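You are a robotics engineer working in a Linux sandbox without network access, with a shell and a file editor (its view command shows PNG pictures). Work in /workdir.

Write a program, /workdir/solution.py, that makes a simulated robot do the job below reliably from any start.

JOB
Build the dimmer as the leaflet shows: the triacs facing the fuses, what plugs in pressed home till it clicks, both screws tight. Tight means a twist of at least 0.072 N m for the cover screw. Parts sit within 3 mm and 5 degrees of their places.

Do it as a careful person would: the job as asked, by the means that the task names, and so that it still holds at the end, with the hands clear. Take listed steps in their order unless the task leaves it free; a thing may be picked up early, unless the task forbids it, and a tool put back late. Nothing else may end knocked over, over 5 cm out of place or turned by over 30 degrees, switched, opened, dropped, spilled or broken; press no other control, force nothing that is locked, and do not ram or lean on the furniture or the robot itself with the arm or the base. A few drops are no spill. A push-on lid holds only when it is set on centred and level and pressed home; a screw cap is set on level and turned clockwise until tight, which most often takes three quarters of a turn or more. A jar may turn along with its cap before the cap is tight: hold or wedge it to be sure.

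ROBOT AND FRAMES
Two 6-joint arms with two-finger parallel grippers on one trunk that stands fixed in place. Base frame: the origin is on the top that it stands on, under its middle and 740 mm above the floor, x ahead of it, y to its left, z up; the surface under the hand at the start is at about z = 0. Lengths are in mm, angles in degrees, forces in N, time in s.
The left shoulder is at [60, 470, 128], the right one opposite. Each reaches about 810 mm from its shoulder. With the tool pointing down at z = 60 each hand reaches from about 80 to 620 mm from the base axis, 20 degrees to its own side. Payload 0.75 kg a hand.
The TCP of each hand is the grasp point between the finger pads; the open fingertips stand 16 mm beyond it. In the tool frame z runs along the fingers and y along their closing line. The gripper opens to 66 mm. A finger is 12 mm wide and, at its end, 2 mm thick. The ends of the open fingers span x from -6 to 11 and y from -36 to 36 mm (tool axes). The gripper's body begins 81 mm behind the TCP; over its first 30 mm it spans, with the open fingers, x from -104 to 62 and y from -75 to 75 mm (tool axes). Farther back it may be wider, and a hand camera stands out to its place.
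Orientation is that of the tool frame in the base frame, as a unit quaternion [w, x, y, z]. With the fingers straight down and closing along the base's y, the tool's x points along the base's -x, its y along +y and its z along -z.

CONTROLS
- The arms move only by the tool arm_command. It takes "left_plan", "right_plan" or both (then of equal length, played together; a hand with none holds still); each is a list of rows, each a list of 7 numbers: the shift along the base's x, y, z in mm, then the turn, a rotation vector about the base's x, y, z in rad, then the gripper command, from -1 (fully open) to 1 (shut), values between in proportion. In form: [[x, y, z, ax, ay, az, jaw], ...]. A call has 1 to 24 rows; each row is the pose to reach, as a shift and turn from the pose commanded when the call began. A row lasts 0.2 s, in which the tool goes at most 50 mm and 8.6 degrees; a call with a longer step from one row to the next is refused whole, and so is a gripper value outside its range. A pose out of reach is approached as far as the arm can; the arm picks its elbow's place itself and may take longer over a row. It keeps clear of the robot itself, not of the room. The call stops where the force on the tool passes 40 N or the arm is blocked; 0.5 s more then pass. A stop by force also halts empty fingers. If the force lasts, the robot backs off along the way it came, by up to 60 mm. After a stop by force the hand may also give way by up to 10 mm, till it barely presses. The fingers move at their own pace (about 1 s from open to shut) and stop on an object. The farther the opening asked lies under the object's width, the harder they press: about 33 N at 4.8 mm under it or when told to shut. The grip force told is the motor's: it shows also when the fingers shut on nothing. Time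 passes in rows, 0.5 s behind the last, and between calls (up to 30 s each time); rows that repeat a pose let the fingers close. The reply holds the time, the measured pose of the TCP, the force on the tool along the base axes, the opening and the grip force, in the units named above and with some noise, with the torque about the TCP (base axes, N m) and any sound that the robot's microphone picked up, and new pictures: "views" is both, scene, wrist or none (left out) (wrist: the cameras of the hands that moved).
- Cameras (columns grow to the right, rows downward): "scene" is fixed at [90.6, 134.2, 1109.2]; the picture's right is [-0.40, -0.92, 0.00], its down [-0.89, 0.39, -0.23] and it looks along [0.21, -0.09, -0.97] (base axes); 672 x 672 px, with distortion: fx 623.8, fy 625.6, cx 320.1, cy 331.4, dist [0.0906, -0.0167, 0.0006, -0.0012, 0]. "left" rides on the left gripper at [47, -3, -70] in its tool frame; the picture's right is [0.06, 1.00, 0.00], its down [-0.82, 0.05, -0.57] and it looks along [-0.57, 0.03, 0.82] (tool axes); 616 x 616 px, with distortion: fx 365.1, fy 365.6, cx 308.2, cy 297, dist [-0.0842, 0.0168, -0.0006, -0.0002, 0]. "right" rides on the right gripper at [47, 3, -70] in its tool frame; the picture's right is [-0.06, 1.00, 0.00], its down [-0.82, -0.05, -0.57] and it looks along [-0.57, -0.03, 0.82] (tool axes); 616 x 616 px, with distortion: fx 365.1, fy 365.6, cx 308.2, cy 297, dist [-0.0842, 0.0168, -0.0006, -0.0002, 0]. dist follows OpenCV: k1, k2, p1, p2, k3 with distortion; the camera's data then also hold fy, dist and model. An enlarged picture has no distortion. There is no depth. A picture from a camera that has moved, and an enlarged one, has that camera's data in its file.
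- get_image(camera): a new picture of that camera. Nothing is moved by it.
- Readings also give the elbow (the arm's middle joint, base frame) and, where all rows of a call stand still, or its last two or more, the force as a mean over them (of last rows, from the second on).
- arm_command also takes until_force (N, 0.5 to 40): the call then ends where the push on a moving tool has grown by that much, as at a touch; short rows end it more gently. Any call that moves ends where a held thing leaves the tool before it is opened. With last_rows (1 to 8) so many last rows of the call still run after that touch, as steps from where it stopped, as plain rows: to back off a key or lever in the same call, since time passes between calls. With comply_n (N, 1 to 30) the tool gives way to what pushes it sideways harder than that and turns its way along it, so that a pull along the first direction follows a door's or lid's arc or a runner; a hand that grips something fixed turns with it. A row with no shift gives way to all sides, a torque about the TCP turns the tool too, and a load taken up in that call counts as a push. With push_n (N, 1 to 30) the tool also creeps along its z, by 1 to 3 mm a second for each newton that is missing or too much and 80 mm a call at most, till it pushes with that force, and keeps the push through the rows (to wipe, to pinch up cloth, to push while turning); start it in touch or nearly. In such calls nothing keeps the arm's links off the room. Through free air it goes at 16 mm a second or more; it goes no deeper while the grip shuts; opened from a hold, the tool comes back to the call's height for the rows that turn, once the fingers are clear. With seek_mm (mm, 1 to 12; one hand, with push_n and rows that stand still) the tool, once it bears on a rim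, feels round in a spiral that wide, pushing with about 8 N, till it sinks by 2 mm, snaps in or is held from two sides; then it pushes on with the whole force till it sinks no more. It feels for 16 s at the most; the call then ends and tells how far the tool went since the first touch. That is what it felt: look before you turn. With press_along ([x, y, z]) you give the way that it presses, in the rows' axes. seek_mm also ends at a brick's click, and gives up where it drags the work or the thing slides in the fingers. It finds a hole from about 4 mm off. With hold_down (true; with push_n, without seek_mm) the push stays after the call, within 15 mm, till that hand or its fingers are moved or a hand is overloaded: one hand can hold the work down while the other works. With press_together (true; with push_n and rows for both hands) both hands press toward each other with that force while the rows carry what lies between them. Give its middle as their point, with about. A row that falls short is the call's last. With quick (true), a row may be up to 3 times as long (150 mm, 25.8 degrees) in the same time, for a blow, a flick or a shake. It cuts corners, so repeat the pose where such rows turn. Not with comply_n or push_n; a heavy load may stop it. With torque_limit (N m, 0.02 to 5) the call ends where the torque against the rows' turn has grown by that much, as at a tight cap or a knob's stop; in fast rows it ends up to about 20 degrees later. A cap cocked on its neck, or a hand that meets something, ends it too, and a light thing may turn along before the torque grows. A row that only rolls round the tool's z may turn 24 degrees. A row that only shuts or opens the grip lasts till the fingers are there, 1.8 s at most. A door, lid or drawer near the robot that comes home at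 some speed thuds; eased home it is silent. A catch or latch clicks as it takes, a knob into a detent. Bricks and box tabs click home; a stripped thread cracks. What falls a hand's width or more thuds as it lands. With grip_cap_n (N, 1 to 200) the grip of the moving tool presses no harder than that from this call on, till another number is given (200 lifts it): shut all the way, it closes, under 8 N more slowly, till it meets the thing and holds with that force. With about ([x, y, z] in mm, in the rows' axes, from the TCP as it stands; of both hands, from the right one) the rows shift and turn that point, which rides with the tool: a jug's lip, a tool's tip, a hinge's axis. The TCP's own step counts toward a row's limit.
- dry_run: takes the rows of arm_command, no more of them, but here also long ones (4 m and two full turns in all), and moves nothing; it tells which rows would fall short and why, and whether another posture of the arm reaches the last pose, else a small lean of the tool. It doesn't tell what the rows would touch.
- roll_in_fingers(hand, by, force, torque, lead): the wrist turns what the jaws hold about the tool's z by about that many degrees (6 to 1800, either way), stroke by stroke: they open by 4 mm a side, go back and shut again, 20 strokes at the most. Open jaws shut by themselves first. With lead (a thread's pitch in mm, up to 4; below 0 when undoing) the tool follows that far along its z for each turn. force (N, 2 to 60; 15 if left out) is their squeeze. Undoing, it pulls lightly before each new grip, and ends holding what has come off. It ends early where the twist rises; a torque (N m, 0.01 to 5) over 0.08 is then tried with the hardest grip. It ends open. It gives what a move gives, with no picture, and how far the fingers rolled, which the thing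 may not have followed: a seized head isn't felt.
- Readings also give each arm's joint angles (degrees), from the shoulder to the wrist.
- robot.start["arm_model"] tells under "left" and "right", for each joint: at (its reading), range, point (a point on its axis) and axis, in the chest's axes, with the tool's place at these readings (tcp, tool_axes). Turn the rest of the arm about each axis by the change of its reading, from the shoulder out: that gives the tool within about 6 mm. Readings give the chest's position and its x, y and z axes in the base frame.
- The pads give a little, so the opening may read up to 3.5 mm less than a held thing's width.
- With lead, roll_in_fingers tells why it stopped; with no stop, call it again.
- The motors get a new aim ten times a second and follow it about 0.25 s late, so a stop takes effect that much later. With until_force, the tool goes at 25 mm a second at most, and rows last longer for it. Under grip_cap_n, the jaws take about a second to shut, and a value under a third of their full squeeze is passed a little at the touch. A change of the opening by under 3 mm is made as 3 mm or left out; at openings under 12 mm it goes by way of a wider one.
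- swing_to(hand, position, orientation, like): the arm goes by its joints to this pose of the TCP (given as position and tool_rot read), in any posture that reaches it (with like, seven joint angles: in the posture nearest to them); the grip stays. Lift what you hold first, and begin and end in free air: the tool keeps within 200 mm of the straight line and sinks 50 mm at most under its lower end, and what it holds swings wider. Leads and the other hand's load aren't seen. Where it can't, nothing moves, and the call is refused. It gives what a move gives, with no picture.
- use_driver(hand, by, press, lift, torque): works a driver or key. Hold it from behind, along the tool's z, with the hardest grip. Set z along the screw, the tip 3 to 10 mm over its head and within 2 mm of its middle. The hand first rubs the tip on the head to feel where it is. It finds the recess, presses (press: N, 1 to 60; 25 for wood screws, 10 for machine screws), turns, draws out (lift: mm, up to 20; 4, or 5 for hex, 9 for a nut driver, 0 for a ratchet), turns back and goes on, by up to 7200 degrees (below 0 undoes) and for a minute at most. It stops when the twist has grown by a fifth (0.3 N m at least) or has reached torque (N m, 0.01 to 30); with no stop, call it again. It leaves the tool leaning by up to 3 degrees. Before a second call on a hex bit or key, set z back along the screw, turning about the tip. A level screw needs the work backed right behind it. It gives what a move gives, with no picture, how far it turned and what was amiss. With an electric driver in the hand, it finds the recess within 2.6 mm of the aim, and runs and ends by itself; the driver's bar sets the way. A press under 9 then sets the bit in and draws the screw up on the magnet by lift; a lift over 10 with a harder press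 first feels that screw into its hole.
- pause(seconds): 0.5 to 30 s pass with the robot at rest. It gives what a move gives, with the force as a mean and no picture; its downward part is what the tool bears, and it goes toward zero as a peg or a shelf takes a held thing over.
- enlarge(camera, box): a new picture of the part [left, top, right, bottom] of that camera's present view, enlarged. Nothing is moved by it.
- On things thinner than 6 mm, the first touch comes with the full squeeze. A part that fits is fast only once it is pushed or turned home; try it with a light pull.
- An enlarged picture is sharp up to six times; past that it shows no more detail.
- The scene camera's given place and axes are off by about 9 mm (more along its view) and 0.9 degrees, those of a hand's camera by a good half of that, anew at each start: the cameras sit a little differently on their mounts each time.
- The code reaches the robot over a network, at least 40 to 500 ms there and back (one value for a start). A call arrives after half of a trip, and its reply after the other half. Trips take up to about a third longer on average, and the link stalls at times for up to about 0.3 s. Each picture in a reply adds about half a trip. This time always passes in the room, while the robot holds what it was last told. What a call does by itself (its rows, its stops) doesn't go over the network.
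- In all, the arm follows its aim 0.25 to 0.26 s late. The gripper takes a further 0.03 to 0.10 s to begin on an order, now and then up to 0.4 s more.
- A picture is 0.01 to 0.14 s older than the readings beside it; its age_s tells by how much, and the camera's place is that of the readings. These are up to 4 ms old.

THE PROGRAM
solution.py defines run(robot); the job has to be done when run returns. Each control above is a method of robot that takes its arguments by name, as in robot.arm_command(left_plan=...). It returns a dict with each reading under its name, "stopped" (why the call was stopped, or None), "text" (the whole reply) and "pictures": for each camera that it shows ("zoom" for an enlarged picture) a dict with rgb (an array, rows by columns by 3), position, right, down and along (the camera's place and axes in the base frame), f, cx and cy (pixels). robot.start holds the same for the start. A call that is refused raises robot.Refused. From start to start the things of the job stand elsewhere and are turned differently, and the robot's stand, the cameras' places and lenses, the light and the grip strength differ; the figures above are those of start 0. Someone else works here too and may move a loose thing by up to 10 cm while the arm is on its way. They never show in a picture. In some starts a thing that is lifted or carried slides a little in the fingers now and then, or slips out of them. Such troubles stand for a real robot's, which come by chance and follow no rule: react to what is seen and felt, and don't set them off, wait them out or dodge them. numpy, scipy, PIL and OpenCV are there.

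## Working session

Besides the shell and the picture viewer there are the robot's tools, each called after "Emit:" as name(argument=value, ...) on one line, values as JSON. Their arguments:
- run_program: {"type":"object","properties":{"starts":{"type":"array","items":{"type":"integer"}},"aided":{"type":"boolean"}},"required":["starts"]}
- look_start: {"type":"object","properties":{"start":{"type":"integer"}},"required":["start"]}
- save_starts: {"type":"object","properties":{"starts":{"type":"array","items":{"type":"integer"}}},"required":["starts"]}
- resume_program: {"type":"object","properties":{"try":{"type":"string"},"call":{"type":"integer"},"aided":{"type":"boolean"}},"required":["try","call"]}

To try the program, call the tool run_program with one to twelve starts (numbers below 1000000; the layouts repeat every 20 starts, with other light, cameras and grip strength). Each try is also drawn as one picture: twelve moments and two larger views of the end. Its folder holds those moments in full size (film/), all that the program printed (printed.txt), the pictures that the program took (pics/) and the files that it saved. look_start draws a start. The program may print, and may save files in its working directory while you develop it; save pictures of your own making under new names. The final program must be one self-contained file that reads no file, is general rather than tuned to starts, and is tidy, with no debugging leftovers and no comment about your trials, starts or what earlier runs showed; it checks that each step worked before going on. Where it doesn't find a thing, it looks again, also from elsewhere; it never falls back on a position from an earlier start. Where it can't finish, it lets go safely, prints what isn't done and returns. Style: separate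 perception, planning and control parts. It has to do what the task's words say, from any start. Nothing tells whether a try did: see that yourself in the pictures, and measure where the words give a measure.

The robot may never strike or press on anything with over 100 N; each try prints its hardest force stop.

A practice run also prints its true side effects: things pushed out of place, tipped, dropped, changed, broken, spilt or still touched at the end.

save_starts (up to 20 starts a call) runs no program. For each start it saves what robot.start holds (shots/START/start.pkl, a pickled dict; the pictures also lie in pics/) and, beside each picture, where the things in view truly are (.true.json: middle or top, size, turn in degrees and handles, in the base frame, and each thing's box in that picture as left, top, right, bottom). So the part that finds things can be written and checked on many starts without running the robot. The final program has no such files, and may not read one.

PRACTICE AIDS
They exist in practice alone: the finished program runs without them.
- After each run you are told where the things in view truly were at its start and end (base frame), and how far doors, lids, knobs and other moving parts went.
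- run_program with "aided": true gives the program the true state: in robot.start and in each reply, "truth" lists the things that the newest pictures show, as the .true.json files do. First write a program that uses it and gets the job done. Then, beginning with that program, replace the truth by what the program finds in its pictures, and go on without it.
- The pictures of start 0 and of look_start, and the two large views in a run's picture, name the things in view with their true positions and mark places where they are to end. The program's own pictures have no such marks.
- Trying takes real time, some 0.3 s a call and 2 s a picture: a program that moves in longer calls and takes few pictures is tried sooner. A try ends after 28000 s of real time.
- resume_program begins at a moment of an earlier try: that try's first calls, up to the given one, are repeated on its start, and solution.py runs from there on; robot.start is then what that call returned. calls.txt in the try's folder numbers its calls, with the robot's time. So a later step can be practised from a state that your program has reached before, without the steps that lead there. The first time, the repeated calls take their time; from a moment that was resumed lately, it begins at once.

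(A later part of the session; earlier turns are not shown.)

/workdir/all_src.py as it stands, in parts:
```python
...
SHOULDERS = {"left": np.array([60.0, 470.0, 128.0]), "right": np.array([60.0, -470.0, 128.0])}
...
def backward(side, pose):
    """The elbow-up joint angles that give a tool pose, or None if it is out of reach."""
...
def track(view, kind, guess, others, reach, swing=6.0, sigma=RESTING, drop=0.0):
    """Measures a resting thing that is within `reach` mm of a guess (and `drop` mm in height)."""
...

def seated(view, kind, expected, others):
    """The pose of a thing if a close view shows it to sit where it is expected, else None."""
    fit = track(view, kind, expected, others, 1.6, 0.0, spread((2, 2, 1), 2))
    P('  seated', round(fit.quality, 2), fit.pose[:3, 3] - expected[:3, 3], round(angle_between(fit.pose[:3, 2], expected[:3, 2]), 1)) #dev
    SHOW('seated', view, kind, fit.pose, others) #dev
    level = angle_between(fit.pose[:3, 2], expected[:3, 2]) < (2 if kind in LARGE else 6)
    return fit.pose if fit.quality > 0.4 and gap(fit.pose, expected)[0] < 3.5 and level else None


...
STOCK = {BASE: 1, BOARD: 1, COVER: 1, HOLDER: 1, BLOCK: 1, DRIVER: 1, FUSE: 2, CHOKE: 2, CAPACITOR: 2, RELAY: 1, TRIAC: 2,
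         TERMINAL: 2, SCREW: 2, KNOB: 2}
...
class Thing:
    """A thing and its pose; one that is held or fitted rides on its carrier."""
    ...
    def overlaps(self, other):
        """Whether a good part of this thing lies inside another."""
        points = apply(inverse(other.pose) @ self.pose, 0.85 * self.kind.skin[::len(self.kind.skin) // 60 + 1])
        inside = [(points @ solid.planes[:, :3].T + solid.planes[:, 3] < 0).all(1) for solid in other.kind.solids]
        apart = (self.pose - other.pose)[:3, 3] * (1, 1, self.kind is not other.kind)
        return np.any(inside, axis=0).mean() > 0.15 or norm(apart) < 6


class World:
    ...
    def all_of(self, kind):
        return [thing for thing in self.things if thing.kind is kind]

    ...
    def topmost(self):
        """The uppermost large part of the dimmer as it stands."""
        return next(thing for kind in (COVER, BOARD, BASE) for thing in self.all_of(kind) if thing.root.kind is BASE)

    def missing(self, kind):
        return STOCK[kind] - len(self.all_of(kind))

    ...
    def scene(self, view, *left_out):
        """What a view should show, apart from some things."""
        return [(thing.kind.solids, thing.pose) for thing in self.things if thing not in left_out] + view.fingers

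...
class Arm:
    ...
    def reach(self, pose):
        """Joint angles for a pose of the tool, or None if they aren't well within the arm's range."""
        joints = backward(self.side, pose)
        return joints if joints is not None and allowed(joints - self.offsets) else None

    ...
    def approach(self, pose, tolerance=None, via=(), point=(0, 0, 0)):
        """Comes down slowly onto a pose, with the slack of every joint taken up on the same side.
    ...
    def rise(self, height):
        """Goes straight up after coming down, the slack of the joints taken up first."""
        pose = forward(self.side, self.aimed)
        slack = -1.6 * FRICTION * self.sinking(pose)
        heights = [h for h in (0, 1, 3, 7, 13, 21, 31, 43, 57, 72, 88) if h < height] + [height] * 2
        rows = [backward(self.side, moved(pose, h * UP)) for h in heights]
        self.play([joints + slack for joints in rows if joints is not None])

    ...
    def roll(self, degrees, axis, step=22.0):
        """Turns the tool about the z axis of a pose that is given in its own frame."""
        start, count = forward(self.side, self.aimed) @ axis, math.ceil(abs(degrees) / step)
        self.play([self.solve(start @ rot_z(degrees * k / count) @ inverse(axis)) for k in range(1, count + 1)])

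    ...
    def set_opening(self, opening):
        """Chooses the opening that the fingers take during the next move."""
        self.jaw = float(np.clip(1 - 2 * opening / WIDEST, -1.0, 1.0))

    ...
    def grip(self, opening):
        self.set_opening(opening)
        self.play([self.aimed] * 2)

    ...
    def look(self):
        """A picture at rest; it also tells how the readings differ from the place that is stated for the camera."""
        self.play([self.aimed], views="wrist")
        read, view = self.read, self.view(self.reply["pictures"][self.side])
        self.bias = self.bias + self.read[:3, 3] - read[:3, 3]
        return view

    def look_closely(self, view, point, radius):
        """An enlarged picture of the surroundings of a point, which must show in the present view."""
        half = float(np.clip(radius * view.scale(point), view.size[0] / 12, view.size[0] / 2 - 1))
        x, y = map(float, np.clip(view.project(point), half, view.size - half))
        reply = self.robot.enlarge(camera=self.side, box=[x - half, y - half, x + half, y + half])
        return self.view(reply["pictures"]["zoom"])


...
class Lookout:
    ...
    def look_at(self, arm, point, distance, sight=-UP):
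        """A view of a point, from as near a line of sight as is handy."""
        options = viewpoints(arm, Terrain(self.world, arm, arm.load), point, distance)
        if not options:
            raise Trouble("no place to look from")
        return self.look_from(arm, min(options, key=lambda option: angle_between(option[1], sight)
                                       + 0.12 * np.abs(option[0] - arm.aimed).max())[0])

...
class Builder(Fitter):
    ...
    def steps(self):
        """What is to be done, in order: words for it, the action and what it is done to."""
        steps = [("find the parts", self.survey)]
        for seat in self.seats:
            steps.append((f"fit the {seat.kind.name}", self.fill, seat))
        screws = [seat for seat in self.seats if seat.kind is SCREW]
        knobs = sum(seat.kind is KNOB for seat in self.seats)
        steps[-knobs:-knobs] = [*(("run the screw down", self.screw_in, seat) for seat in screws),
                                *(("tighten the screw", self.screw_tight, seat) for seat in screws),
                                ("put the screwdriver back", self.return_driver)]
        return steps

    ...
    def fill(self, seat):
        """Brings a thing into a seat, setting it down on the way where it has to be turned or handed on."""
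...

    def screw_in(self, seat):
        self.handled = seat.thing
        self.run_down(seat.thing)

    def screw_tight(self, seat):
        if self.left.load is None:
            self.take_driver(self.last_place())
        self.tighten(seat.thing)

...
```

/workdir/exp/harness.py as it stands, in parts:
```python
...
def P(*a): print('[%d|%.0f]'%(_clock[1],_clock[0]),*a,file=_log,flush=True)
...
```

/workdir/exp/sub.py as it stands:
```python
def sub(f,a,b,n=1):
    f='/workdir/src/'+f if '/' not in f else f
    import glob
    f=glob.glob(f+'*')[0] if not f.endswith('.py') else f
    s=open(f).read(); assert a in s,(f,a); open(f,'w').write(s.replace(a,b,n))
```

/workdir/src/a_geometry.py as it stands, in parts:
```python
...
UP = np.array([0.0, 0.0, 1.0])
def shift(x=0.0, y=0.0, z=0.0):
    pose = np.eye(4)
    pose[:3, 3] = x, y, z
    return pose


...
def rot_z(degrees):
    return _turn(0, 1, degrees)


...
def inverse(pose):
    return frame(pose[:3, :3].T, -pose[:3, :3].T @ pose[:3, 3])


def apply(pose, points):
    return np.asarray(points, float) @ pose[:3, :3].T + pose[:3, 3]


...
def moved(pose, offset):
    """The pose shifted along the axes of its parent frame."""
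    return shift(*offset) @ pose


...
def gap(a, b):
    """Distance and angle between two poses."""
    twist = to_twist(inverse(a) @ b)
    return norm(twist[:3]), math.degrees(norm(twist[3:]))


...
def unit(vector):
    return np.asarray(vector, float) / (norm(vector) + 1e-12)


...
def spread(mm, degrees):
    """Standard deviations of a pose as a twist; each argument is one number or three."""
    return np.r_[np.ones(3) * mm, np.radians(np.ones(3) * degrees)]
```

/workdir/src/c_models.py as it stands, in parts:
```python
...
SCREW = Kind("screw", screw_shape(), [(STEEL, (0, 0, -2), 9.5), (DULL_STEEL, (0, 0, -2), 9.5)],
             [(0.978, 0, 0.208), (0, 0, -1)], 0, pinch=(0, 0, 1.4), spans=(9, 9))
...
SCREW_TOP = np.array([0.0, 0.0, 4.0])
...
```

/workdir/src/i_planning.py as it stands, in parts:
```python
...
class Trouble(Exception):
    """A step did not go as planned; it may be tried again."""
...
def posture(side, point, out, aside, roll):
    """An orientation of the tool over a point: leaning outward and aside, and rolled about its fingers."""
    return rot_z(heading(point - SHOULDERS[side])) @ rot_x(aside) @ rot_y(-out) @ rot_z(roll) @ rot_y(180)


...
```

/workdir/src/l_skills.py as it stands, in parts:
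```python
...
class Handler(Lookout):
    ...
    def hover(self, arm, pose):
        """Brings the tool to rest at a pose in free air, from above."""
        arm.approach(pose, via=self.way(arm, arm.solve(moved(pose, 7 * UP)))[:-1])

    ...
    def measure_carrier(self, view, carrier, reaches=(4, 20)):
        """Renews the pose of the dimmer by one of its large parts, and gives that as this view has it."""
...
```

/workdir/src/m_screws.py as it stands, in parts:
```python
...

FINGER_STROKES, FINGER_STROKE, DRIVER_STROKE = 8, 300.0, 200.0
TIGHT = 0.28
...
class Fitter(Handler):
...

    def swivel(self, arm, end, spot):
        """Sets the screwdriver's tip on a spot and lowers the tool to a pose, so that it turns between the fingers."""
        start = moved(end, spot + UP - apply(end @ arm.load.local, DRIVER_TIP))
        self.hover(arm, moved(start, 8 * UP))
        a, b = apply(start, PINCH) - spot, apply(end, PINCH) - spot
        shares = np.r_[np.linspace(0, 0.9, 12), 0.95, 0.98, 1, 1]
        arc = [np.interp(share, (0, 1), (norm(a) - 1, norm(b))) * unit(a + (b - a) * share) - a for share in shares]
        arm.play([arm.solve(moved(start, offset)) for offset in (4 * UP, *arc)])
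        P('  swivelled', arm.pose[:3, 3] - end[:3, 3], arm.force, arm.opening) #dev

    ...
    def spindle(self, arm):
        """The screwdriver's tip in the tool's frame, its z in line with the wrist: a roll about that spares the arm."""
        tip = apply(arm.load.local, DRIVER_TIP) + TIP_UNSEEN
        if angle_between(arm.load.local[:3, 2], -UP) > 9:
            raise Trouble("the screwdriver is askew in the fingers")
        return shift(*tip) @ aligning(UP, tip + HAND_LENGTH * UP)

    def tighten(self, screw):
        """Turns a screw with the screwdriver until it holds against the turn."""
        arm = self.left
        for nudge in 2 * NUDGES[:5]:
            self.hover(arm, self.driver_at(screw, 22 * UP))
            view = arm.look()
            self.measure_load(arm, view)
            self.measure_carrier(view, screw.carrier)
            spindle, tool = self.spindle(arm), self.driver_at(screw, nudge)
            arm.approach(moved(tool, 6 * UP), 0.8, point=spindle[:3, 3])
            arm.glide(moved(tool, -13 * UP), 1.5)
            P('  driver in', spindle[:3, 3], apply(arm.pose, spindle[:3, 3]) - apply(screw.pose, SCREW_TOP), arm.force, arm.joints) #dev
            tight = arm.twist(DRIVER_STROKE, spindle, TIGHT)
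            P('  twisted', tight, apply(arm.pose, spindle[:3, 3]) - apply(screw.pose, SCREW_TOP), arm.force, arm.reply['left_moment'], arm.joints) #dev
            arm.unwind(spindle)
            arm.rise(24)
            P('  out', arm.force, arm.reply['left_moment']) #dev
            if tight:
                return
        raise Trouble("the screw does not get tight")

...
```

```bash
cd /workdir && cat src/j_arm.py && sed -n 95,215p src/c_models.py
```

```text
# ======================================================================================
# Control, part 1: one arm with its gripper and hand camera
# ======================================================================================

FRICTION = np.array([0.2, 0.72, 0.42, 0.3, 0.2, 0.25])
STIFFNESS = np.array([75.0, 300.0, 300.0, 95.0, 125.0, 40.0])


class Arm:
    """Works in true joint angles and poses: the readings, corrected by the calibration.

    FRICTION (degrees) is how far each joint trails its command, STIFFNESS (N m per rad) how it yields to load.
    `command` is the pose last sent to the robot; it lies ahead of the joint angles aimed at by `lead`.
    """

    def __init__(self, robot, side):
        self.robot, self.side = robot, side
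        self.jaw, self.heard, self.partner = -1.0, "", None
        self.load, self.taken = None, None
        self.bias, self.lead = np.zeros(3), np.zeros(6)
        self.note(robot.start)
        self.command = turned(self.read, aligning(self.read[:3, 2], -UP), self.read[:3, 3])
        self.calibration = Calibration(side, inverse(self.read) @ View(robot.start["pictures"][side]).pose)

    @property
    def offsets(self):
        return self.calibration.offsets

    def fixtures(self):
        """The parts of the robot that this arm must keep off: the camera's post, both feet and the other arm, parked."""
        solids = [rod(26, 0, 1000, BLACK), rod(POST_FOOT, 0, 26, BLACK)]
        for x, y, _ in SHOULDERS.values():
            solids += [rod(ARM_FOOT, 0, 80, BLACK, x, y), rod(62, 0, 200, BLACK, x, y)]
        other = [SHOULDERS[self.partner.side], forward(self.partner.side, PARKED)[:3, 3]]
        return solids + [Solid(np.vstack([rod(110, 0, 1000, BLACK, x, y).points for x, y, _ in other]))]

    def reach(self, pose):
        """Joint angles for a pose of the tool, or None if they aren't well within the arm's range."""
        joints = backward(self.side, pose)
        return joints if joints is not None and allowed(joints - self.offsets) else None

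    def clear_of_post(self, joints):
        """Whether the forearm keeps off the scene camera's post."""
        _, elbow, wrist, _ = links(self.side, joints)
        return np.linalg.norm(np.linspace(elbow[:2, 3], wrist[:2, 3], 12), axis=1).min() > 75

    def far_from_body(self, joints, probe):
        """Whether the hand, going by the readings as the robot does, keeps well off the post and the arm's own foot."""
        points = apply(forward(self.side, joints - self.offsets), probe.points)
        from_shoulder = np.linalg.norm((points - SHOULDERS[self.side])[:, :2], axis=1)
        return (np.linalg.norm(points[:, :2], axis=1).min() > 60
                and (from_shoulder > np.where(points[:, 2] < 80, 120, 80)).all())

    def rehearse(self, joints):
        """Asks the robot whether it would come down onto some joint angles."""
        pose = forward(self.side, joints)
        lead_in = np.linspace(self.aimed, self.solve(moved(pose, 40 * UP)), 12)
        rows = [*lead_in, self.run_up(moved(pose, 8 * UP)), joints + FRICTION, joints - FRICTION]
        short = re.search(r"row ([\d, ]+)", self.send(self.robot.dry_run, rows)["text"])
        return not short or max(map(int, re.findall(r"\d+", short[1]))) <= len(lead_in)

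    def note(self, reply):
        w, x, y, z = reply[self.side + "_tool_rot"]
        self.read = frame(Rotation.from_quat([x, y, z, w]).as_matrix(), reply[self.side + "_position"] + self.bias)
        self.opening, self.reply = reply[self.side + "_opening"], reply
        self.force = np.array(reply.get(self.side + "_mean force", reply[self.side + "_wrist_force"]))
        self.heard += reply["text"]

    def heard_click(self):
        """Whether something has snapped in, and not popped out again."""
        return max(self.heard.rfind("snap"), self.heard.rfind("click")) > self.heard.rfind("pop")

    @property
    def joints(self):
        return backward(self.side, self.read) + self.offsets

    @property
    def pose(self):
        return forward(self.side, self.joints)

    @property
    def camera(self):
        return self.calibration.camera(self.joints - self.offsets)

    def command_for(self, joints):
        return forward(self.side, joints - self.offsets + self.lead)

    def send(self, call, rows, **options):
        """Gives joint angles to a call of the robot, as rows relative to the present command."""
        plan = [np.r_[(pose - self.command)[:3, 3], to_twist(pose @ inverse(self.command))[3:], self.jaw].tolist()
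                for pose in map(self.command_for, rows)]
        try:
            return call(**{self.side + "_plan": plan}, **options)
        except self.robot.Refused as refusal:
            raise Trouble(f"a move was refused: {refusal}") from refusal

    def play(self, rows, **options):
        """Runs through joint angles, one set a row."""
        for part in np.array_split(np.array(rows), math.ceil(len(rows) / 20)):
            self.note(self.send(self.robot.arm_command, part, **options))
            self.command = self.command_for(part[-1])
            if self.reply["stopped"] or "out of reach" in self.reply["text"] or gap(self.command, self.read)[0] > 45:
                self.command, self.lead = self.read, np.zeros(6)
                raise Trouble(self.reply["stopped"] or "the arm fell short")

    @property
    def aimed(self):
        return backward(self.side, self.command) + self.offsets - self.lead

    def paced(self, waypoints, speed=1.0):
        """Rows along straight legs in joint space, each eased in and out."""
        rows = []
        for a, b in zip(waypoints, waypoints[1:]):
            poses = [forward(self.side, a + (b - a) * share) for share in np.linspace(0, 1, 9)]
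            steps = np.array([gap(p, q) for p, q in zip(poses, poses[1:])]) / (42.0, 7.6)
            length = max(8 * steps.max(), np.abs(b - a).max() / 10.0) / speed
            if length > 0.02:
                pace = np.ones(math.ceil(length + 1))
                pace[[0, -1]] = 0.5
                rows += [a + (b - a) * share for share in np.cumsum(pace) / pace.sum()]
        return rows

    def travel(self, waypoints, speed=1.0):
        rows = self.paced([self.aimed, *waypoints], speed)
        if rows:
            self.play(rows)

    def solve(self, pose):
        joints = backward(self.side, pose)
        if joints is None:
            raise Trouble("out of reach")
        return joints

    def sinking(self, pose):
        """The way each joint turns as the tool goes down through a pose."""
        return np.clip((self.solve(moved(pose, -UP)) - self.solve(pose)) / 0.004, -1.0, 1.0)

    def run_up(self, pose):
        """Joint angles a little over a pose, from which every joint has a good way to turn as the tool comes down."""
        return self.solve(moved(pose, 7 * UP)) - 2.6 * FRICTION * np.sign(self.sinking(pose) + 0.5)

    def approach(self, pose, tolerance=None, via=(), point=(0, 0, 0)):
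        """Comes down slowly onto a pose, with the slack of every joint taken up on the same side.

        So approached, the arm trails its command by a repeatable amount, which each pass takes into the lead.
        """
        start, goal = self.run_up(pose), self.solve(pose)
        ramp = [start + (goal - start) * share for share in (0.0, 0.2, 0.42, 0.62, 0.8, 0.92, 0.98, 1.0)]
        for gain in (1.0,) if tolerance is None else (0.6, 0.5, 0.4, 0.3):
            self.play(self.paced([self.aimed, *via, start]) + ramp)
            miss = apply(self.pose, point) - apply(pose, point)
            self.lead, via = self.lead + (gain if norm(miss) < 2.0 else 1.0) * (goal - self.joints), ()
            P('    app', miss, self.joints - goal, self.lead) #dev
            if tolerance is None or norm(miss * (1, 1, 0.4)) < tolerance:
                break

    def glide(self, pose, step=3.0):
        """Goes straight to a pose at a given number of mm a row."""
        start = forward(self.side, self.aimed)
        distance, angle = gap(start, pose)
        count = math.ceil(max(distance / step, angle / 4.0)) + 1
        shares = np.minimum(np.arange(1, count + 1) / (count - 0.6), 1.0)
        self.play([self.solve(blend(start, pose, share)) for share in shares])

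    def rise(self, height):
        """Goes straight up after coming down, the slack of the joints taken up first."""
        pose = forward(self.side, self.aimed)
        slack = -1.6 * FRICTION * self.sinking(pose)
        heights = [h for h in (0, 1, 3, 7, 13, 21, 31, 43, 57, 72, 88) if h < height] + [height] * 2
        rows = [backward(self.side, moved(pose, h * UP)) for h in heights]
        self.play([joints + slack for joints in rows if joints is not None])

    def press(self, pose, force):
        """Leans on whatever holds the tool at a pose, straight down with a force in N."""
        joints = self.solve(pose)
        lever = jacobian(self.side, joints)[2] * math.degrees(1e-3)
        start, goal = self.aimed, joints - np.degrees(force * lever / STIFFNESS)
        self.play([start + (goal - start) * share for share in (0.25, 0.5, 0.75, 1.0, 1.0, 1.0)])

    def roll(self, degrees, axis, step=22.0):
        """Turns the tool about the z axis of a pose that is given in its own frame."""
        start, count = forward(self.side, self.aimed) @ axis, math.ceil(abs(degrees) / step)
        self.play([self.solve(start @ rot_z(degrees * k / count) @ inverse(axis)) for k in range(1, count + 1)])

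    def twist(self, degrees, axis, torque):
        """Rolls in small steps until something holds against a torque in N m; says whether it did."""
        felt = 0.0
        while degrees > 0 and felt < torque:
            step = 8.0 if felt < torque / 3 else 3.0
            self.roll(step, axis, 4.0)
            degrees, felt = degrees - step, self.reply[self.side + "_moment"][2]
            P('    twist', degrees, felt, self.force, apply(self.pose, axis[:3, 3])) #dev
        return felt >= torque

    def unwind(self, axis):
        """Rolls back until nothing holds against the roll any more."""
        for _ in range(8):
            if self.reply[self.side + "_moment"][2] > 0.02:
                self.roll(-2.5, axis)
                P('    unwind', self.reply[self.side + "_moment"][2]) #dev

    def set_opening(self, opening):
        """Chooses the opening that the fingers take during the next move."""
        self.jaw = float(np.clip(1 - 2 * opening / WIDEST, -1.0, 1.0))

    @property
    def wanted_opening(self):
        return (1 - self.jaw) * WIDEST / 2

    def grip(self, opening):
        self.set_opening(opening)
        self.play([self.aimed] * 2)

    def view(self, picture):
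        view = View(picture)
        self.read = view.pose @ inverse(self.calibration.told)
        view.pose, view.fingers = self.camera, [(finger_shape(self.opening), self.pose)]
        return view

    def look(self):
        """A picture at rest; it also tells how the readings differ from the place that is stated for the camera."""
        self.play([self.aimed], views="wrist")
        read, view = self.read, self.view(self.reply["pictures"][self.side])
        self.bias = self.bias + self.read[:3, 3] - read[:3, 3]
        return view

    def look_closely(self, view, point, radius):
        """An enlarged picture of the surroundings of a point, which must show in the present view."""
        half = float(np.clip(radius * view.scale(point), view.size[0] / 12, view.size[0] / 2 - 1))
        x, y = map(float, np.clip(view.project(point), half, view.size - half))
        reply = self.robot.enlarge(camera=self.side, box=[x - half, y - half, x + half, y + half])
        return self.view(reply["pictures"]["zoom"])


                 (-foot if top is None else top, length, width)], colour)


def triac_shape():
    fins = [box(1.5, 12, -9, 17, BLACK, x, 3) for x in np.linspace(-12.25, 12.25, 7)]
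    stubs = [box(1.5, 4, -9, 17, BLACK, s * x, -7) for s in SIDES for x in (8.2, 12.25)]
    return [plug(26, 18, 34, RED, -9), box(26, 2.4, -9, 17, BLACK, 0, -4), *fins, *stubs]


def terminal_shape():
    windows = [box(4.8, 0.2, 0.0, 4.8, BLACK, x, s * 7, solid=False) for x in (-9, 0, 9) for s in SIDES]
    screws = [rod(2.3, 10.4, 10.7, STEEL, x, solid=False, shiny=True) for x in (-9, 0, 9)]
    return [plug(30, 14, 21, GREEN), *windows, *screws]


def holder_shape():
    posts = [box(3, 6, 1, 9.3, CARD, s * 22 + e * 7.5, y) for s in SIDES for e in SIDES for y in (-11.8, 11.8)]
    return [box(74, 30, 0, 5.8, CARD), *posts]


def block_shape():
    return [box(70, 30, 0, 10, CARD), *(rod(2.6, 9.98, 10.02, BLACK, s * 20, solid=False) for s in SIDES)]


def screw_shape():
    return [lathe([(0, 4.5), (3.1, 4.5), (4, 3.676)], STEEL, shiny=True),
            lathe([(-12, 1.7), (-10.8, 2.44), (0, 2.44)], STEEL, shiny=True),
            rod(3.676, 3.98, 4.02, STEEL, solid=False), rod(2.896, 4.0, 4.04, STEEL, solid=False, shiny=True)]


def driver_shape():
    return [lathe([(-102, 0.8), (-99, 2.7), (-84, 2.9)], BLACK), rod(3, -84, 3, STEEL, shiny=True),
            squarish([(2, 5.6), (5.6, 10.8), (9.5, 12.5), (27, 12)], YELLOW),
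            squarish([(27, 12), (44, 15.15), (54, 15.65), (86.5, 16)], RUBBER),
            squarish([(86.5, 16), (92, 15.75), (96.5, 14.6), (100, 11.3), (102, 6)], YELLOW)]


FACES = ((0, 1, 0), (0, -1, 0), (0, 0, 1), (1, 0, 0), (-1, 0, 0), (0, 0, -1))
HALF_TURNS = (rot_x(180), rot_y(180), rot_z(180))

BASE = Kind("base", base_shape(), [(GREY, (0, -14, PLATE_TOP), 175)])
BOARD = Kind("board", board_shape(), [(BLUE, (0, 3, 22), 32)], pinch=(0, 3, 15), spans=(30, 26.5))
COVER = Kind("cover", cover_shape(), [(BLACK, (0, 0, 76), 38)], pinch=(0, 0, 72), spans=(None, 12))
HOLDER = Kind("fuse holder", holder_shape(), [(CARD, (0, 0, 5), 46)], turns=2, pinch=(0, 0, 3), spans=(None, 30))
BLOCK = Kind("screw block", block_shape(), [(CARD, (0, 0, 9), 48)], turns=2)
FUSE = Kind("fuse", [rod(4.8, -10, 10, WHITE), *(rod(5, *sorted((s * 10, s * 19)), STEEL, shiny=True) for s in SIDES)],
            [(WHITE, (0, 0, 0), 16)], [(1, 0, 0)], 0, True, spans=(9.6, 9.6))
CHOKE = Kind("choke", [lathe([(s * z, r) for z, r in ((3.6, 12.7), (5.1, 12.3), (6.15, 11.2), (6.5, 9.8)) for s in SIDES], COPPER),
                       rod(5.5, -6.52, 6.52, (55, 48, 45), fit=False, solid=False, shiny=True)],
             [(COPPER, (0, 0, 0), 23)], [(0, 0, 1), (1, 0, 0)], 0, True, spans=(25.4, 25.4))
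CAPACITOR = Kind("capacitor", [plug(26, 11, 20, YELLOW)],
                 [(YELLOW, (0, 0, 0), 24)], [FACES[k] for k in (0, 2, 3, 5)], 2, twins=HALF_TURNS[:1],
                 pinch=(0, 0, 3), spans=(26, 11, 20))
RELAY = Kind("relay", [plug(28, 20, 28, ORANGE), box(16, 10, 13.9, 14.3, WHITE, solid=False)],
             [(ORANGE, (0, 0, 0), 31)], [FACES[k] for k in (0, 2, 3, 5)], 2, twins=map(rot_y, (90, 180, 270)),
             pinch=(0, 0, 4), spans=(28, 20, 28))
TRIAC = Kind("triac", triac_shape(), [(RED, (0, 0, -13), 20)], FACES, twins=HALF_TURNS[2:],
             pinch=(0, 0, 4), spans=(26, 18, 34))
TERMINAL = Kind("terminal block", terminal_shape(),
                [(GREEN, (0, 0, 0), 27)], [FACES[k] for k in (0, 2, 3, 5)], 2, twins=HALF_TURNS[:1],
                pinch=(0, 0, 3.5), spans=(30, 14, 21))
SCREW = Kind("screw", screw_shape(), [(STEEL, (0, 0, -2), 9.5), (DULL_STEEL, (0, 0, -2), 9.5)],
             [(0.978, 0, 0.208), (0, 0, -1)], 0, pinch=(0, 0, 1.4), spans=(9, 9))
KNOB = Kind("knob", [lathe([(-9, 12.2), (8, 12.2), (8.8, 11.2)], BLACK), rod(9.2, 8.7, 8.9, ORANGE, solid=False)],
            [(ORANGE, (0, 0, 9), 16), (BLACK, (0, 0, 0), 23)], [(0, 0, 1), (1, 0, 0), (0, 0, -1)], 0, spans=(24.6, 24.6))
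DRIVER = Kind("screwdriver", driver_shape(), [(RUBBER, (0, 0, 56), 44)], [(0.997, 0, 0.076)], 0,
              pinch=(0, 0, 72), spans=(32, 32))
LARGE = (BOARD, COVER)
FLAT = (*LARGE, BASE, HOLDER, BLOCK)
DRIVER_TIP = np.array([0.0, 0.0, -102.0])
SCREW_TOP = np.array([0.0, 0.0, 4.0])
RECESS_DEPTH = 2.15


def finger_shape(opening):
    """Both fingers in the tool's frame: the wedges and the heels behind them."""
    solids = []
    for s in SIDES:
        wedge = [(x, y, 16) for x in (-1.4, 8.6) for y in (0, 1.5)] + [(x, y, -36) for x in (-19.8, 19.3) for y in (5.1, 24.2)]
        heel = [(x, y, z) for z, xs in ((-33, (-19, 19)), (-42, (-27, 27)), (-65, (-22, 22))) for x in xs for y in (5, 25)]
        for points, exact in ((wedge, True), (heel, False)):
            solids.append(Solid([(x, s * (opening / 2 + y), z) for x, y, z in points], (38, 38, 38), fit=exact))
    return Shape(solids)


def hand_shape():
    """The gripper behind its fingers: rail, motor and wrist, hand camera, and the bracket opposite it."""
    bracket = [(-25, -108), (-50, -103), (-88, -88), (-104, -96), (-104, -118), (-70, -135), (-25, -128)]
    return [box(48, 150, -92, -65, BLACK), box(56, 64, -225, -92, BLACK), box(42, 16, -88, -68, BLACK, 42),
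            Solid([(x, y, z) for x, z in bracket for y in (-24, 24)])]


class Seat:
    """Where a kind of thing belongs on its carrier.

    entry: how far above that it first meets its guides; proud: how far above it a thing within its guides may stop;
    steepest: how far the hand may lean to fit it; clicks: whether it has to be pressed home.
    """

    def __init__(self, kind, carrier, pose, entry, steepest, clicks=False, proud=2.7):
        self.kind, self.carrier, self.pose = kind, carrier, pose
        self.entry, self.steepest, self.clicks, self.proud = entry, steepest, clicks, proud
        self.forces = (12, 20, 26) if clicks else (8, 12) if kind is SCREW else ()
        self.thing = None


def leaflet():
    """The seats in the leaflet's order."""
    top = BOARD_THICKNESS
    return [Seat(BOARD, BASE, shift(z=BOARD_BOTTOM), 43, 36),
            *(Seat(FUSE, BOARD, shift(s * 47, -22, top + 9) @ rot_y(90), 7, 24, True, 1.0) for s in SIDES),
            *(Seat(CHOKE, BOARD, shift(s * 47, 12, top + 6.5), 16, 31) for s in SIDES),
            *(Seat(CAPACITOR, BOARD, shift(0, y, top + 10), 4, 16, True) for y in (-28, -50)),
            Seat(RELAY, BOARD, shift(0, 46, top + 14), 5, 16, True),
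            *(Seat(TRIAC, BOARD, shift(s * 47, 46, top + 17), 5.3, 16, True) for s in SIDES),
            *(Seat(TERMINAL, BASE, shift(s * 47, -86.9, PLATE_TOP + 10.5), 6, 16, True) for s in SIDES),
            Seat(COVER, BASE, shift(z=PLATE_TOP), 19, 21),
            *(Seat(SCREW, COVER, shift(s * 80, 0, COVER_HEIGHT + 4.75), 7.25, 46, proud=1.5) for s in SIDES),
            *(Seat(KNOB, COVER, shift(s * 47, -50, COVER_HEIGHT + 12), 12, 16, True) for s in SIDES)]
```

```bash
cd /workdir && cat > /tmp/e1.py <<'EOF'
from sub import sub
sub('c_', '''RECESS_DEPTH = 2.15
''', '''RECESS_DEPTH = 2.15
STANDING = 4.75  # how far a screw's head is off the cover before its thread has taken
''')
sub('c_', "COVER_HEIGHT + 4.75)", "COVER_HEIGHT + STANDING)")
sub('f_', '''def seated(view, kind, expected, others):
    """The pose of a thing if a close view shows it to sit where it is expected, else None."""
    fit = track(view, kind, expected, others, 1.6, 0.0, spread((2, 2, 1), 2))
''', '''def seated(view, kind, expected, others, reach=1.6):
    """The pose of a thing if a close view shows it to sit where it is expected, else None."""
    fit = track(view, kind, expected, others, reach, 0.0, spread((2, 2, 1), 2))
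''')
sub('f_', '''gap(fit.pose, expected)[0] < 3.5 and level else None
''', '''gap(fit.pose, expected)[0] < reach + 1.9 and level else None


def screw_height(view, hole, others):
    """How far a screw's head is off the rim of a hole, by a close and slanting view; None if it shows no screw there."""
    pose = seated(view, SCREW, moved(hole, STANDING / 2 * UP), others, 3.0)
    if pose is None:
        return None
    eye, top = apply(inverse(hole), np.array([view.pose[:3, 3], apply(pose, SCREW_TOP)]))
    ray = unit(top - eye)
    on_axis = top - ray * (top[:2] @ ray[:2]) / (ray[:2] @ ray[:2] + 0.01)
    P('  height', top, on_axis, ray) #dev
    return float(np.clip(on_axis[2] - SCREW_TOP[2], 0.0, STANDING))
''')
sub('h_', "return STOCK[kind] - len(self.all_of(kind))", "return max(STOCK[kind] - len(self.all_of(kind)), 0)")
s=open('src/m_screws.py').read()
a=s.index('FINGER_STROKES,'); b=s.index('    def swivel(')
s=s[:a]+'''FINGER_STROKE, DRIVER_STROKE = 300.0, 200.0  # degrees
PITCH = 0.8
TIGHT = 0.28  # N m as read, which includes the wrist's friction
TIP_UNSEEN = np.array([-1.8, 0.0, 2.5])  # the driver's tip as the hand camera shows it lies so far from where it bears
SCREW_IN_FINGERS = shift(3.0, 0.0, 16.0)


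class Fitter(Handler):
    """Runs the screws down with the fingers, then tightens them with the screwdriver."""

    driver_home = handled = None

    def over_hole(self, seat, point, roll, lean=0.0):
        """A frame at a point over a screw's hole, its z down and rolled so far from the way the arm faces."""
        place = apply(self.world.topmost().pose @ moved(seat.pose, -STANDING * UP), point)
        return moved(posture("left", place, lean, 0, -roll), place)

    def driver_at(self, seat, point):
        """The pose of the tool that has the screwdriver's tip at a point over a screw; it leans only to reach."""
        to_tool = inverse(self.spindle(self.left))
        for lean in range(9):
            joints = backward("left", self.over_hole(seat, SCREW_TOP + 30 * UP, 0, lean) @ to_tool)
            if joints is not None and joints[2] > 34:
                return self.over_hole(seat, SCREW_TOP + point, -DRIVER_STROKE / 2, lean) @ to_tool
        raise Trouble("the screw is too far away for the screwdriver")

    def see_screw(self, seat):
        """Looks into a screw's hole and brings the world into line; gives the height of the screw in it, or None."""
        arm, cover, screw = self.left, self.world.topmost(), Thing(SCREW, seat.pose)
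        screw.carrier, seat.thing = cover, None
        self.world.things = [thing for thing in self.world.things if thing.kind is not SCREW or not thing.overlaps(screw)]
        outward = unit((screw.pose[:3, 3] - SHOULDERS["left"]) * (1, 1, 0))
        for distance, bearing in ((140, 0), (165, 70)):
            view = self.look_at(arm, screw.pose[:3, 3], distance, unit(apply(rot_z(bearing), outward) - 1.4 * UP))
            hole = self.measure_carrier(view, cover) @ moved(seat.pose, -STANDING * UP)
            view = arm.look_closely(view, hole[:3, 3], 16)
            height = screw_height(view, hole, self.world.scene(view))
            if height is not None:
                self.world.things.append(screw)
                seat.thing = screw
                return height
        return None

    def run_down(self, seat, height):
        """Turns a screw in by its head from a height, the fingertips just clear of the cover."""
        arm, to_tool = self.left, inverse(SCREW_IN_FINGERS)
        arm.set_opening(19.0)
        self.hover(arm, self.over_hole(seat, 16 * UP, -FINGER_STROKE / 2) @ to_tool)
        for height in np.arange(min(height + 0.8, STANDING), 0.0, -PITCH * FINGER_STROKE / 360):
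            self.measure_carrier(arm.look(), self.world.topmost())
            arm.approach(self.over_hole(seat, max(height - 1.0, 0.7) * UP, -FINGER_STROKE / 2) @ to_tool, 1.2)
            arm.grip(0.0)
            P('  stroke', height, arm.opening, apply(inverse(arm.pose), seat.thing.pose[:3, 3])) #dev
            if not 6.0 < arm.opening < 10.5:
                raise Trouble("the fingers missed the screw's head")
            arm.roll(FINGER_STROKE, SCREW_IN_FINGERS)
            P('     end', arm.opening, apply(inverse(arm.pose), seat.thing.pose[:3, 3]), arm.reply['left_moment'][2], arm.force) #dev
            arm.grip(19.0)
            arm.rise(10)
            arm.roll(-FINGER_STROKE, SCREW_IN_FINGERS)

'''+s[b:]
s=s.replace('''    def tighten(self, screw):''','''    def tighten(self, seat):''').replace("self.driver_at(screw,", "self.driver_at(seat,").replace("self.measure_carrier(view, screw.carrier)", "self.measure_carrier(view, self.world.topmost())")
s=s.replace("apply(screw.pose, SCREW_TOP), arm.force", "apply(seat.thing.pose, SCREW_TOP - STANDING * UP), arm.force")
open('src/m_screws.py','w').write(s)
sub('n_', '''            steps.append((f"fit the {seat.kind.name}", self.fill, seat))''', '''            steps.append((f"fit the {seat.kind.name}", self.stand_screw if seat.kind is SCREW else self.fill, seat))''')
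sub('n_', '''    def screw_in(self, seat):
        self.handled = seat.thing
        self.run_down(seat.thing)
''', '''    def stand_screw(self, seat):
        """Sees to it that a screw is in a hole; gives how far its head is off the cover."""
        height = self.see_screw(seat)
        if height is None:
            self.fill(seat)
        self.handled = seat.thing
        return STANDING if height is None else height

    def screw_in(self, seat):
        self.run_down(seat, self.stand_screw(seat))
        height = self.see_screw(seat)
        if height is None or height > 2.0:
            raise Trouble("the screw has not gone down")
''')
sub('n_', "self.tighten(seat.thing)", "self.tighten(seat)")
EOF
./py /tmp/e1.py && grep -n "def apply" -A6 src/a_geometry.py && grep -n "def viewpoints" -A28 src/i_planning.py
```

```text
59:def apply(pose, points):
60-    return np.asarray(points, float) @ pose[:3, :3].T + pose[:3, 3]
61-
62-
63-def from_twist(twist):
64-    """Pose from a shift (mm) and a rotation vector (rad)."""
65-    return frame(cv2.Rodrigues(np.array(twist[3:], float))[0], twist[:3])
143:def viewpoints(arm, terrain, point, distance):
144-    """Joint angles at which the hand camera sees a point from a distance, each with its line of sight."""
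145-    probe, found = Probe(WIDEST), []
146-    for angles in itertools.product((-15, 0, 15, 30, 45, 60), (-25, 0, 25), range(-150, 151, 30)):
147-        turn = posture(arm.side, point, *angles)
148-        camera = turn @ arm.calibration.mount @ arm.calibration.told
149-        sight = camera[:3, :3] @ unit((0, -0.25, 1))
150-        tool = moved(turn, point - distance * sight - camera[:3, 3])
151-        joints = arm.reach(tool)
152-        if joints is not None and terrain.clearance(probe, tool, 2) > 20:
153-            found.append((joints, sight))
154-    return found
155-
156-
157-# ======================================================================================
158-# Planning, part 2: grasps, and the moves that bring a thing to its seat
159-# ======================================================================================
160-
161-PINCH = np.array([3.6, 0.0, 11.0])
162-TIP_CORNERS = np.array([[-1.4, 0.0, 16.0], [8.6, 0.0, 16.0]])
163-LEANS = (0, -10, 10, -20, 20, -30, 30, -35, 35, -40, 40, -45, 45, -50, 50, -55)
164-
165-Move = collections.namedtuple("Move", "cost arm hold opening target final rough", defaults=(False,))
166-
167-
168-def lean_of(tool):
169-    return angle_between(tool[:3, 2], -UP)
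170-
171-
```

```bash
cd /workdir && sed -n 95,372p src/i_planning.py
```

```text
    while True:
        distances, onward = dijkstra(costs, indices=goal, return_predecessors=True)
        if distances[0] == math.inf:
            return None
        path = [0]
        while path[-1] != goal:
            path.append(onward[path[-1]])
        blocked = next((leg for leg in zip(path, path[1:]) if not passable(*leg)), None)
        if blocked is None:
            return path[1:]
        costs[blocked] = costs[blocked[::-1]] = math.inf


def route(arm, terrain, probe, start, goal):
    """Waypoints in joint space; the farther the hand is aside from both ends of its way, the more room it keeps."""
    ends = [forward(arm.side, joints) for joints in (start, goal)]
    marks = np.array([apply(end, probe.marks) for end in ends])
    least = [min(terrain.clearance(probe, end), 0.0) - 0.5 for end in ends]
    first = stations(arm, probe, start)
    nodes = np.array(first + stations(arm, probe, goal))

    def free(joints, bands):
        tool = forward(arm.side, joints)
        aside = np.linalg.norm((apply(tool, probe.marks) - marks)[..., :2], axis=2).max(1)
        extra = np.searchsorted(bands, aside.min())
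        return (terrain.clearance(probe, tool, extra) > (least[aside.argmin()], 10, 18)[extra]
                and (extra < 2 or arm.clear_of_post(joints)))

    def passable(bands, i, j):
        legs = np.linspace(nodes[i], nodes[j], 2 + int(np.abs(nodes[j] - nodes[i]).max() / 1.5))
        return all(free(joints, bands) for joints in (*legs[::-4], *legs))

    far = np.array([norm((forward(arm.side, joints)[:3, 3] - SHOULDERS[arm.side])[:2]) > 530 for joints in nodes])
    steps = nodes[:, None] - nodes
    wide_swings = (far | far[:, None]) & (np.abs(steps[..., 0]) > 30)
    costs = 12 + np.linalg.norm(steps * (1, 1, 1, 0.6, 0.6, 0.4), axis=2) + 150 * wide_swings
    for bands in ((7, 25), (25, 60)):
        path = cheapest_path(costs, len(first), functools.partial(passable, bands))
        if path:
            return list(nodes[path])
    raise Trouble("no free way")


def posture(side, point, out, aside, roll):
    """An orientation of the tool over a point: leaning outward and aside, and rolled about its fingers."""
    return rot_z(heading(point - SHOULDERS[side])) @ rot_x(aside) @ rot_y(-out) @ rot_z(roll) @ rot_y(180)


def viewpoints(arm, terrain, point, distance):
    """Joint angles at which the hand camera sees a point from a distance, each with its line of sight."""
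    probe, found = Probe(WIDEST), []
    for angles in itertools.product((-15, 0, 15, 30, 45, 60), (-25, 0, 25), range(-150, 151, 30)):
        turn = posture(arm.side, point, *angles)
        camera = turn @ arm.calibration.mount @ arm.calibration.told
        sight = camera[:3, :3] @ unit((0, -0.25, 1))
        tool = moved(turn, point - distance * sight - camera[:3, 3])
        joints = arm.reach(tool)
        if joints is not None and terrain.clearance(probe, tool, 2) > 20:
            found.append((joints, sight))
    return found


# ======================================================================================
# Planning, part 2: grasps, and the moves that bring a thing to its seat
# ======================================================================================

PINCH = np.array([3.6, 0.0, 11.0])
TIP_CORNERS = np.array([[-1.4, 0.0, 16.0], [8.6, 0.0, 16.0]])
LEANS = (0, -10, 10, -20, 20, -30, 30, -35, 35, -40, 40, -45, 45, -50, 50, -55)

Move = collections.namedtuple("Move", "cost arm hold opening target final rough", defaults=(False,))


def lean_of(tool):
    return angle_between(tool[:3, 2], -UP)


def grasps(kind, pose, steepest, aside, rough):
    """Tool poses that pinch a resting thing across a level span, each with that span and a cost.

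    Rough ones close from any side, so the thing may shift and turn between the fingers.
    """
    corners, pinch = apply(pose, kind.corners), apply(pose, kind.pinch)
    around = [rot_z(angle)[:3, 0] for angle in range(0, 360, 15)]
    if rough:
        closings = [(way, 2.0 * math.ceil(np.abs((corners - pinch) @ way).max()), 2 * np.ptp(corners @ way)) for way in around]
    elif kind.turns:
        closings = [(s * pose[:3, k], span, 8 * k) for k, span in enumerate(kind.spans) for s in SIDES
                    if span and abs(pose[2, k]) < 0.2]
    elif abs(pose[2, 2]) > 0.9:
        closings = [(way, kind.spans[0], 0) for way in around]
    else:
        closings = [(s * np.cross(pose[:3, 2], UP), kind.spans[0], 0) for s in SIDES]
    floor = corners[:, 2].min()
    for (closing, span, cost), lean in itertools.product(closings, LEANS):
        if abs(lean) <= steepest:
            turn = rot_z(heading(closing) - 90) @ rot_y(180 - lean)
            tool = moved(turn, pinch + aside * np.cross(closing, UP) - apply(turn, PINCH))
            yield moved(tool, max(0.0, floor + 1.2 - apply(tool, TIP_CORNERS)[:, 2].min()) * UP), span, cost


class Planner:
    """Chooses the next move for one thing: onto its seat if it can be, else to a better rest on the table.

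    A bold planner goes as near to the robot's own body as the robot lets it.
    """

    def __init__(self, world, arms, thing, bold=False):
        self.world, self.arms, self.thing, self.kind, self.bold = world, arms, thing, thing.kind, bold
        self.terrain = functools.cache(lambda arm, *left_out: Terrain(world, arm, *left_out))
        self.probe, self.known = functools.cache(Probe), {}

    def strain(self, arm, tool, opening, *left_out):
        """What it costs to have the open hand at a pose: nothing with room all round, infinite if it can't be."""
        key = (arm, opening, left_out, (tool.round(2) + 0.0).tobytes())
            self.known[key] = math.inf
            joints, terrain, probe = arm.reach(tool), self.terrain(arm, *left_out), self.probe(opening)
            if (joints is not None and terrain.clearance(probe, tool) > 0 and arm.reach(moved(tool, 45 * UP)) is not None
                    and terrain.clearance(probe, tool, 2) > -100 and arm.clear_of_post(joints)
                    and ((far := arm.far_from_body(joints, probe)) or self.bold and arm.rehearse(joints))):
                cramped = sum(terrain.clearance(probe, tool, extra) < 0 for extra in (1, 2)) + 2 * (not far)
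                margins = np.minimum(joints - arm.offsets - LOWEST, HIGHEST - joints + arm.offsets)
                self.known[key] = 7 * cramped + np.maximum((5, 5, 27, 10, 14, 8) - margins, 0).sum()

    def holds(self, arm, pose, steepest, *left_out, asides=(0,), rough=False):
        """The ways to pick the thing up at a pose: cost, the thing's pose in the hand, and the opening before."""
        if self.thing.carrier is arm and not left_out:
            return [(0.0, self.thing.local, arm.opening + 14)]
        found = []
        for aside in asides:
            for tool, span, cost in grasps(self.kind, pose, steepest, aside, rough):
                strain, opening = min((self.strain(arm, tool, span + spare, *left_out) + toll, span + spare)
                                      for spare, toll in ((14, 0), (7, 9)))
                if strain < math.inf and self.terrain(arm, *left_out or [self.thing]).clearance(self.probe(span), tool) > 0:
                    cost += sum(30 for other in self.world.tried if all(np.less(gap(other, tool), (15, 25))))
                    found.append((strain + cost + 0.12 * lean_of(tool) + 2 * abs(aside), inverse(tool) @ pose, opening))
        return found

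    def pairings(self, arm, holds, target, steepest, final):
        """The moves that carry the thing to a target pose, or to one that looks the same."""
        targets = target @ np.array(self.kind.symmetries)
        slant = 0.4 if final and self.kind is FUSE else 0.07
        for cost, hold, opening in holds:
            tools = targets @ inverse(hold)
            upright = (np.abs(tools[:, 2, 1]) < slant) & (-tools[:, 2, 2] > math.cos(math.radians(steepest)))
            for alike, tool in zip(targets[upright], tools[upright]):
                strain = self.strain(arm, tool, self.kind.span(hold) + 6, self.thing)
                if strain < math.inf:
                    yield Move(cost + strain + (0.3 if final else 0.1) * lean_of(tool), arm, hold, opening, alike, final)

    def onto_seat(self, pose, seat, goal, *left_out):
        """The cheapest move onto a seat. A screw is held so that the camera looks along it, and can aim it well."""
        arm = self.arms[0]
        holds = self.holds(arm, pose, 55 if self.kind is SCREW else seat.steepest, *left_out)
        if self.kind is SCREW:
            eye = arm.calibration.told[:3, 3] - PINCH
            holds = [(cost + askew, hold, opening) for cost, hold, opening in holds
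                     if (askew := angle_between(hold[:3, 2], eye)) < (19 if self.bold else 9)]
        return min(self.pairings(arm, holds, goal, seat.steepest, True), key=lambda move: move.cost, default=None)

    def spots(self, arm):
        """Free places on the table within an arm's reach, the best for the left arm first."""
        heights = self.terrain(arm, self.thing).layers[0]
        room = cv2.distanceTransform(np.uint8(heights < 0.5), cv2.DIST_L2, 3)[::20, ::20].ravel()
        places = np.indices(heights[::20, ::20].shape).reshape(2, -1).T * 20 + GRID_CORNER
        own, left = (np.linalg.norm(places - SHOULDERS[side][:2], axis=1) for side in (arm.side, "left"))
        near = np.linalg.norm(places - self.thing.pose[:2, 3], axis=1)
        costs = 0.3 * np.maximum(75 - room, 0) + 0.08 * np.maximum(np.abs(left - 370) - 70, 0) + 0.02 * near
        usable = (room > min(self.kind.radius + 8, 66)) & (own < 650) & (near > 15)
        return sorted(zip(costs[usable], map(tuple, places[usable])))

    def promising(self, pose, seat, goal):
        """Whether the left arm could go on from a rest: onto the seat, or by tipping the thing a quarter turn."""
        if self.onto_seat(pose, seat, goal, self.thing):
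            return True
        return tilt(self.kind, pose, goal) > 85 and any(
            inverse(hold)[2, 2] < -0.6 or (pose[2, 2] < -0.9 and abs(inverse(hold)[2, 2]) < 0.8)
            for _, hold, _ in self.holds(self.arms[0], pose, 55, self.thing))

    def onto_table(self, arm, rests, seat, goal, rough=False):
        """The cheapest of the first few moves that leave the thing at a promising rest."""
        steepest, found = 55 if self.kind.radius < 50 else 36, []
        for share in (0.0, 0.27, 0.45):
            aside = share * min(self.kind.radius, 14 if rough else 22)
            holds = self.holds(arm, self.thing.pose, steepest, asides={-aside, aside}, rough=rough)
            if holds:
                break
        terrain, tried = self.terrain(arm, self.thing), 0
        for cost, spot in self.spots(arm) if holds else ():
            for rest, yaw in itertools.product(rests, range(0, 360, 20)):
                target = shift(*spot) @ rot_z(yaw) @ rest
                if terrain.under(apply(target, self.kind.skin), 3).max() < 0.5:
                    tried += 1
                    move = min(self.pairings(arm, holds, target, steepest, False), key=lambda move: move.cost, default=None)
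                    if move and self.promising(target, seat, goal):
                        found.append(move._replace(cost=move.cost + cost, rough=rough))
            if len(found) > 12 or tried > 1500:
                break
        return min(found, key=lambda move: move.cost, default=None)

    def next_move(self, seat, goal):
        move, now = self.onto_seat(self.thing.pose, seat, goal), tilt(self.kind, self.thing.pose, goal)
        tilts = {rest.tobytes(): round(tilt(self.kind, rest, goal) / 45) for rest in self.kind.rests}
        for level, arm in itertools.product(sorted(set(tilts.values())), self.arms):
            if move is None and now / 45 - 2.5 < level < now / 45 + 0.5:
                move = self.onto_table(arm, [rest for rest in self.kind.rests if tilts[rest.tobytes()] == level], seat, goal)
        return move

    def rough_move(self, seat, goal):
        """A move that gets a small thing out of a tight spot by whatever grip there is room for."""
        rest = self.kind.resting(frame(self.thing.pose[:3, :3], 0))
        moves = (self.onto_table(arm, [rest], seat, goal, True) for arm in self.arms if self.kind not in LARGE)
        return next(filter(None, moves), None)

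    def drag(self, holder, seat, goal):
        """A move that draws the holder, with the thing on it, a short way to where the thing can be taken."""
        arm, helper = self.arms[0], Planner(self.world, self.arms, holder, self.bold)
        holds = sorted(helper.holds(arm, holder.pose, 30, asides=(-22, 22)), key=lambda hold: hold[0])
        outward = heading(holder.pose[:3, 3] - SHOULDERS[arm.side])
        for rough, length, turn in itertools.product((False, True), (38, 28, 18), (0, -20, 20, -40, 40, -60, 60)):
            way = length * rot_z(outward + turn)[:3, 0]
            swept = np.vstack([apply(moved(holder.pose, share * way), holder.kind.skin) for share in (0.5, 1.0)])
            there = moved(self.thing.pose, way)
            if (self.terrain(arm, self.thing, holder).under(swept, 1).max() < 0.5
                    and (self.holds(arm, there, 30, self.thing, holder, rough=True) if rough
                         else self.onto_seat(there, seat, goal, self.thing, holder))):
                for cost, hold, opening in holds:
                    if all(self.strain(arm, moved(holder.pose, share * way) @ inverse(hold), opening, self.thing, holder)
                           < math.inf for share in (0.5, 1.0)):
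                        return Move(cost, arm, hold, opening, moved(holder.pose, way), False)
        return None

    def poke(self):
        """A pose of the shut fingertips on the thing's top, aslant to any ribs on it."""
        pose, arm = self.thing.pose, self.arms[0]
        top = np.r_[pose[:2, 3], apply(pose, self.kind.corners)[:, 2].max()]
        turns = [rot_z(heading(self.thing.carrier.pose[:3, 0]) + yaw) @ rot_x(aside) @ rot_y(180 - lean)
                 for yaw in (45, 135, 225, 315) for lean in (0, -8, 8, -16, 16) for aside in (0, -8, 8)]
        tools = [moved(turn, top - apply(turn, TIP_CORNERS.mean(0))) for turn in turns]
        return min(tools, key=lambda tool: min(self.strain(arm, moved(tool, -2 * UP), 0.0, self.thing), 500) + lean_of(tool))

    def swivel(self):
        """A pose of the tool at which the held screwdriver would lie along the fingers with its tip on free table."""
        arm, found = self.arms[0], []
        terrain, probe = self.terrain(arm, self.thing), self.probe(arm.opening)
        slant = rot_y(180 + math.copysign(60, self.thing.local[0, 2]))
        length = norm(apply(self.thing.local, DRIVER_TIP) - PINCH)
        for _, spot in self.spots(arm):
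            for yaw in range(0, 360, 20):
                end = shift(*spot, 0.7) @ rot_z(yaw) @ slant @ shift(*-PINCH - length * UP)
                start = moved(end, (*spot, 1) - apply(end @ self.thing.local, DRIVER_TIP))
                joints = [arm.reach(tool) for tool in (start, end, moved(start, 40 * UP))]
                if (all(each is not None and arm.clear_of_post(each) and arm.far_from_body(each, probe) for each in joints)
                        and min(terrain.clearance(probe, tool, 2) for tool in (start, end)) > 10
                        and terrain.under(apply(end, PINCH + np.outer(np.arange(0, length, 5), UP)), 4).max() < 1):
                    found.append((sum(abs(each[3]) + abs(each[4] - 70) for each in joints), end))
            if len(found) > 60:
                break
        return min(found, key=lambda pair: pair[0], default=(0, None))[1], length

    def driver_grasp(self, pose):
        """The hold on the screwdriver at a pose that is most nearly along it, from behind."""
        arm = self.arms[0]
        holds = [(cost + 150 * hold[2, 2], hold, opening) for cost, hold, opening in self.holds(arm, pose, 55, self.thing)
                 if hold[2, 2] < -0.2]
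        if not holds:
            raise Trouble("no way to take the screwdriver")
        cost, hold, opening = min(holds, key=lambda entry: entry[0])
        return Move(cost, arm, hold, opening, pose, False)


def tilt(kind, pose, goal):
    """By how many degrees a thing has to be tipped to stand as it does at its goal."""
    return min(angle_between(pose[2, :3], (goal @ alike)[2, :3]) for alike in kind.symmetries)
```

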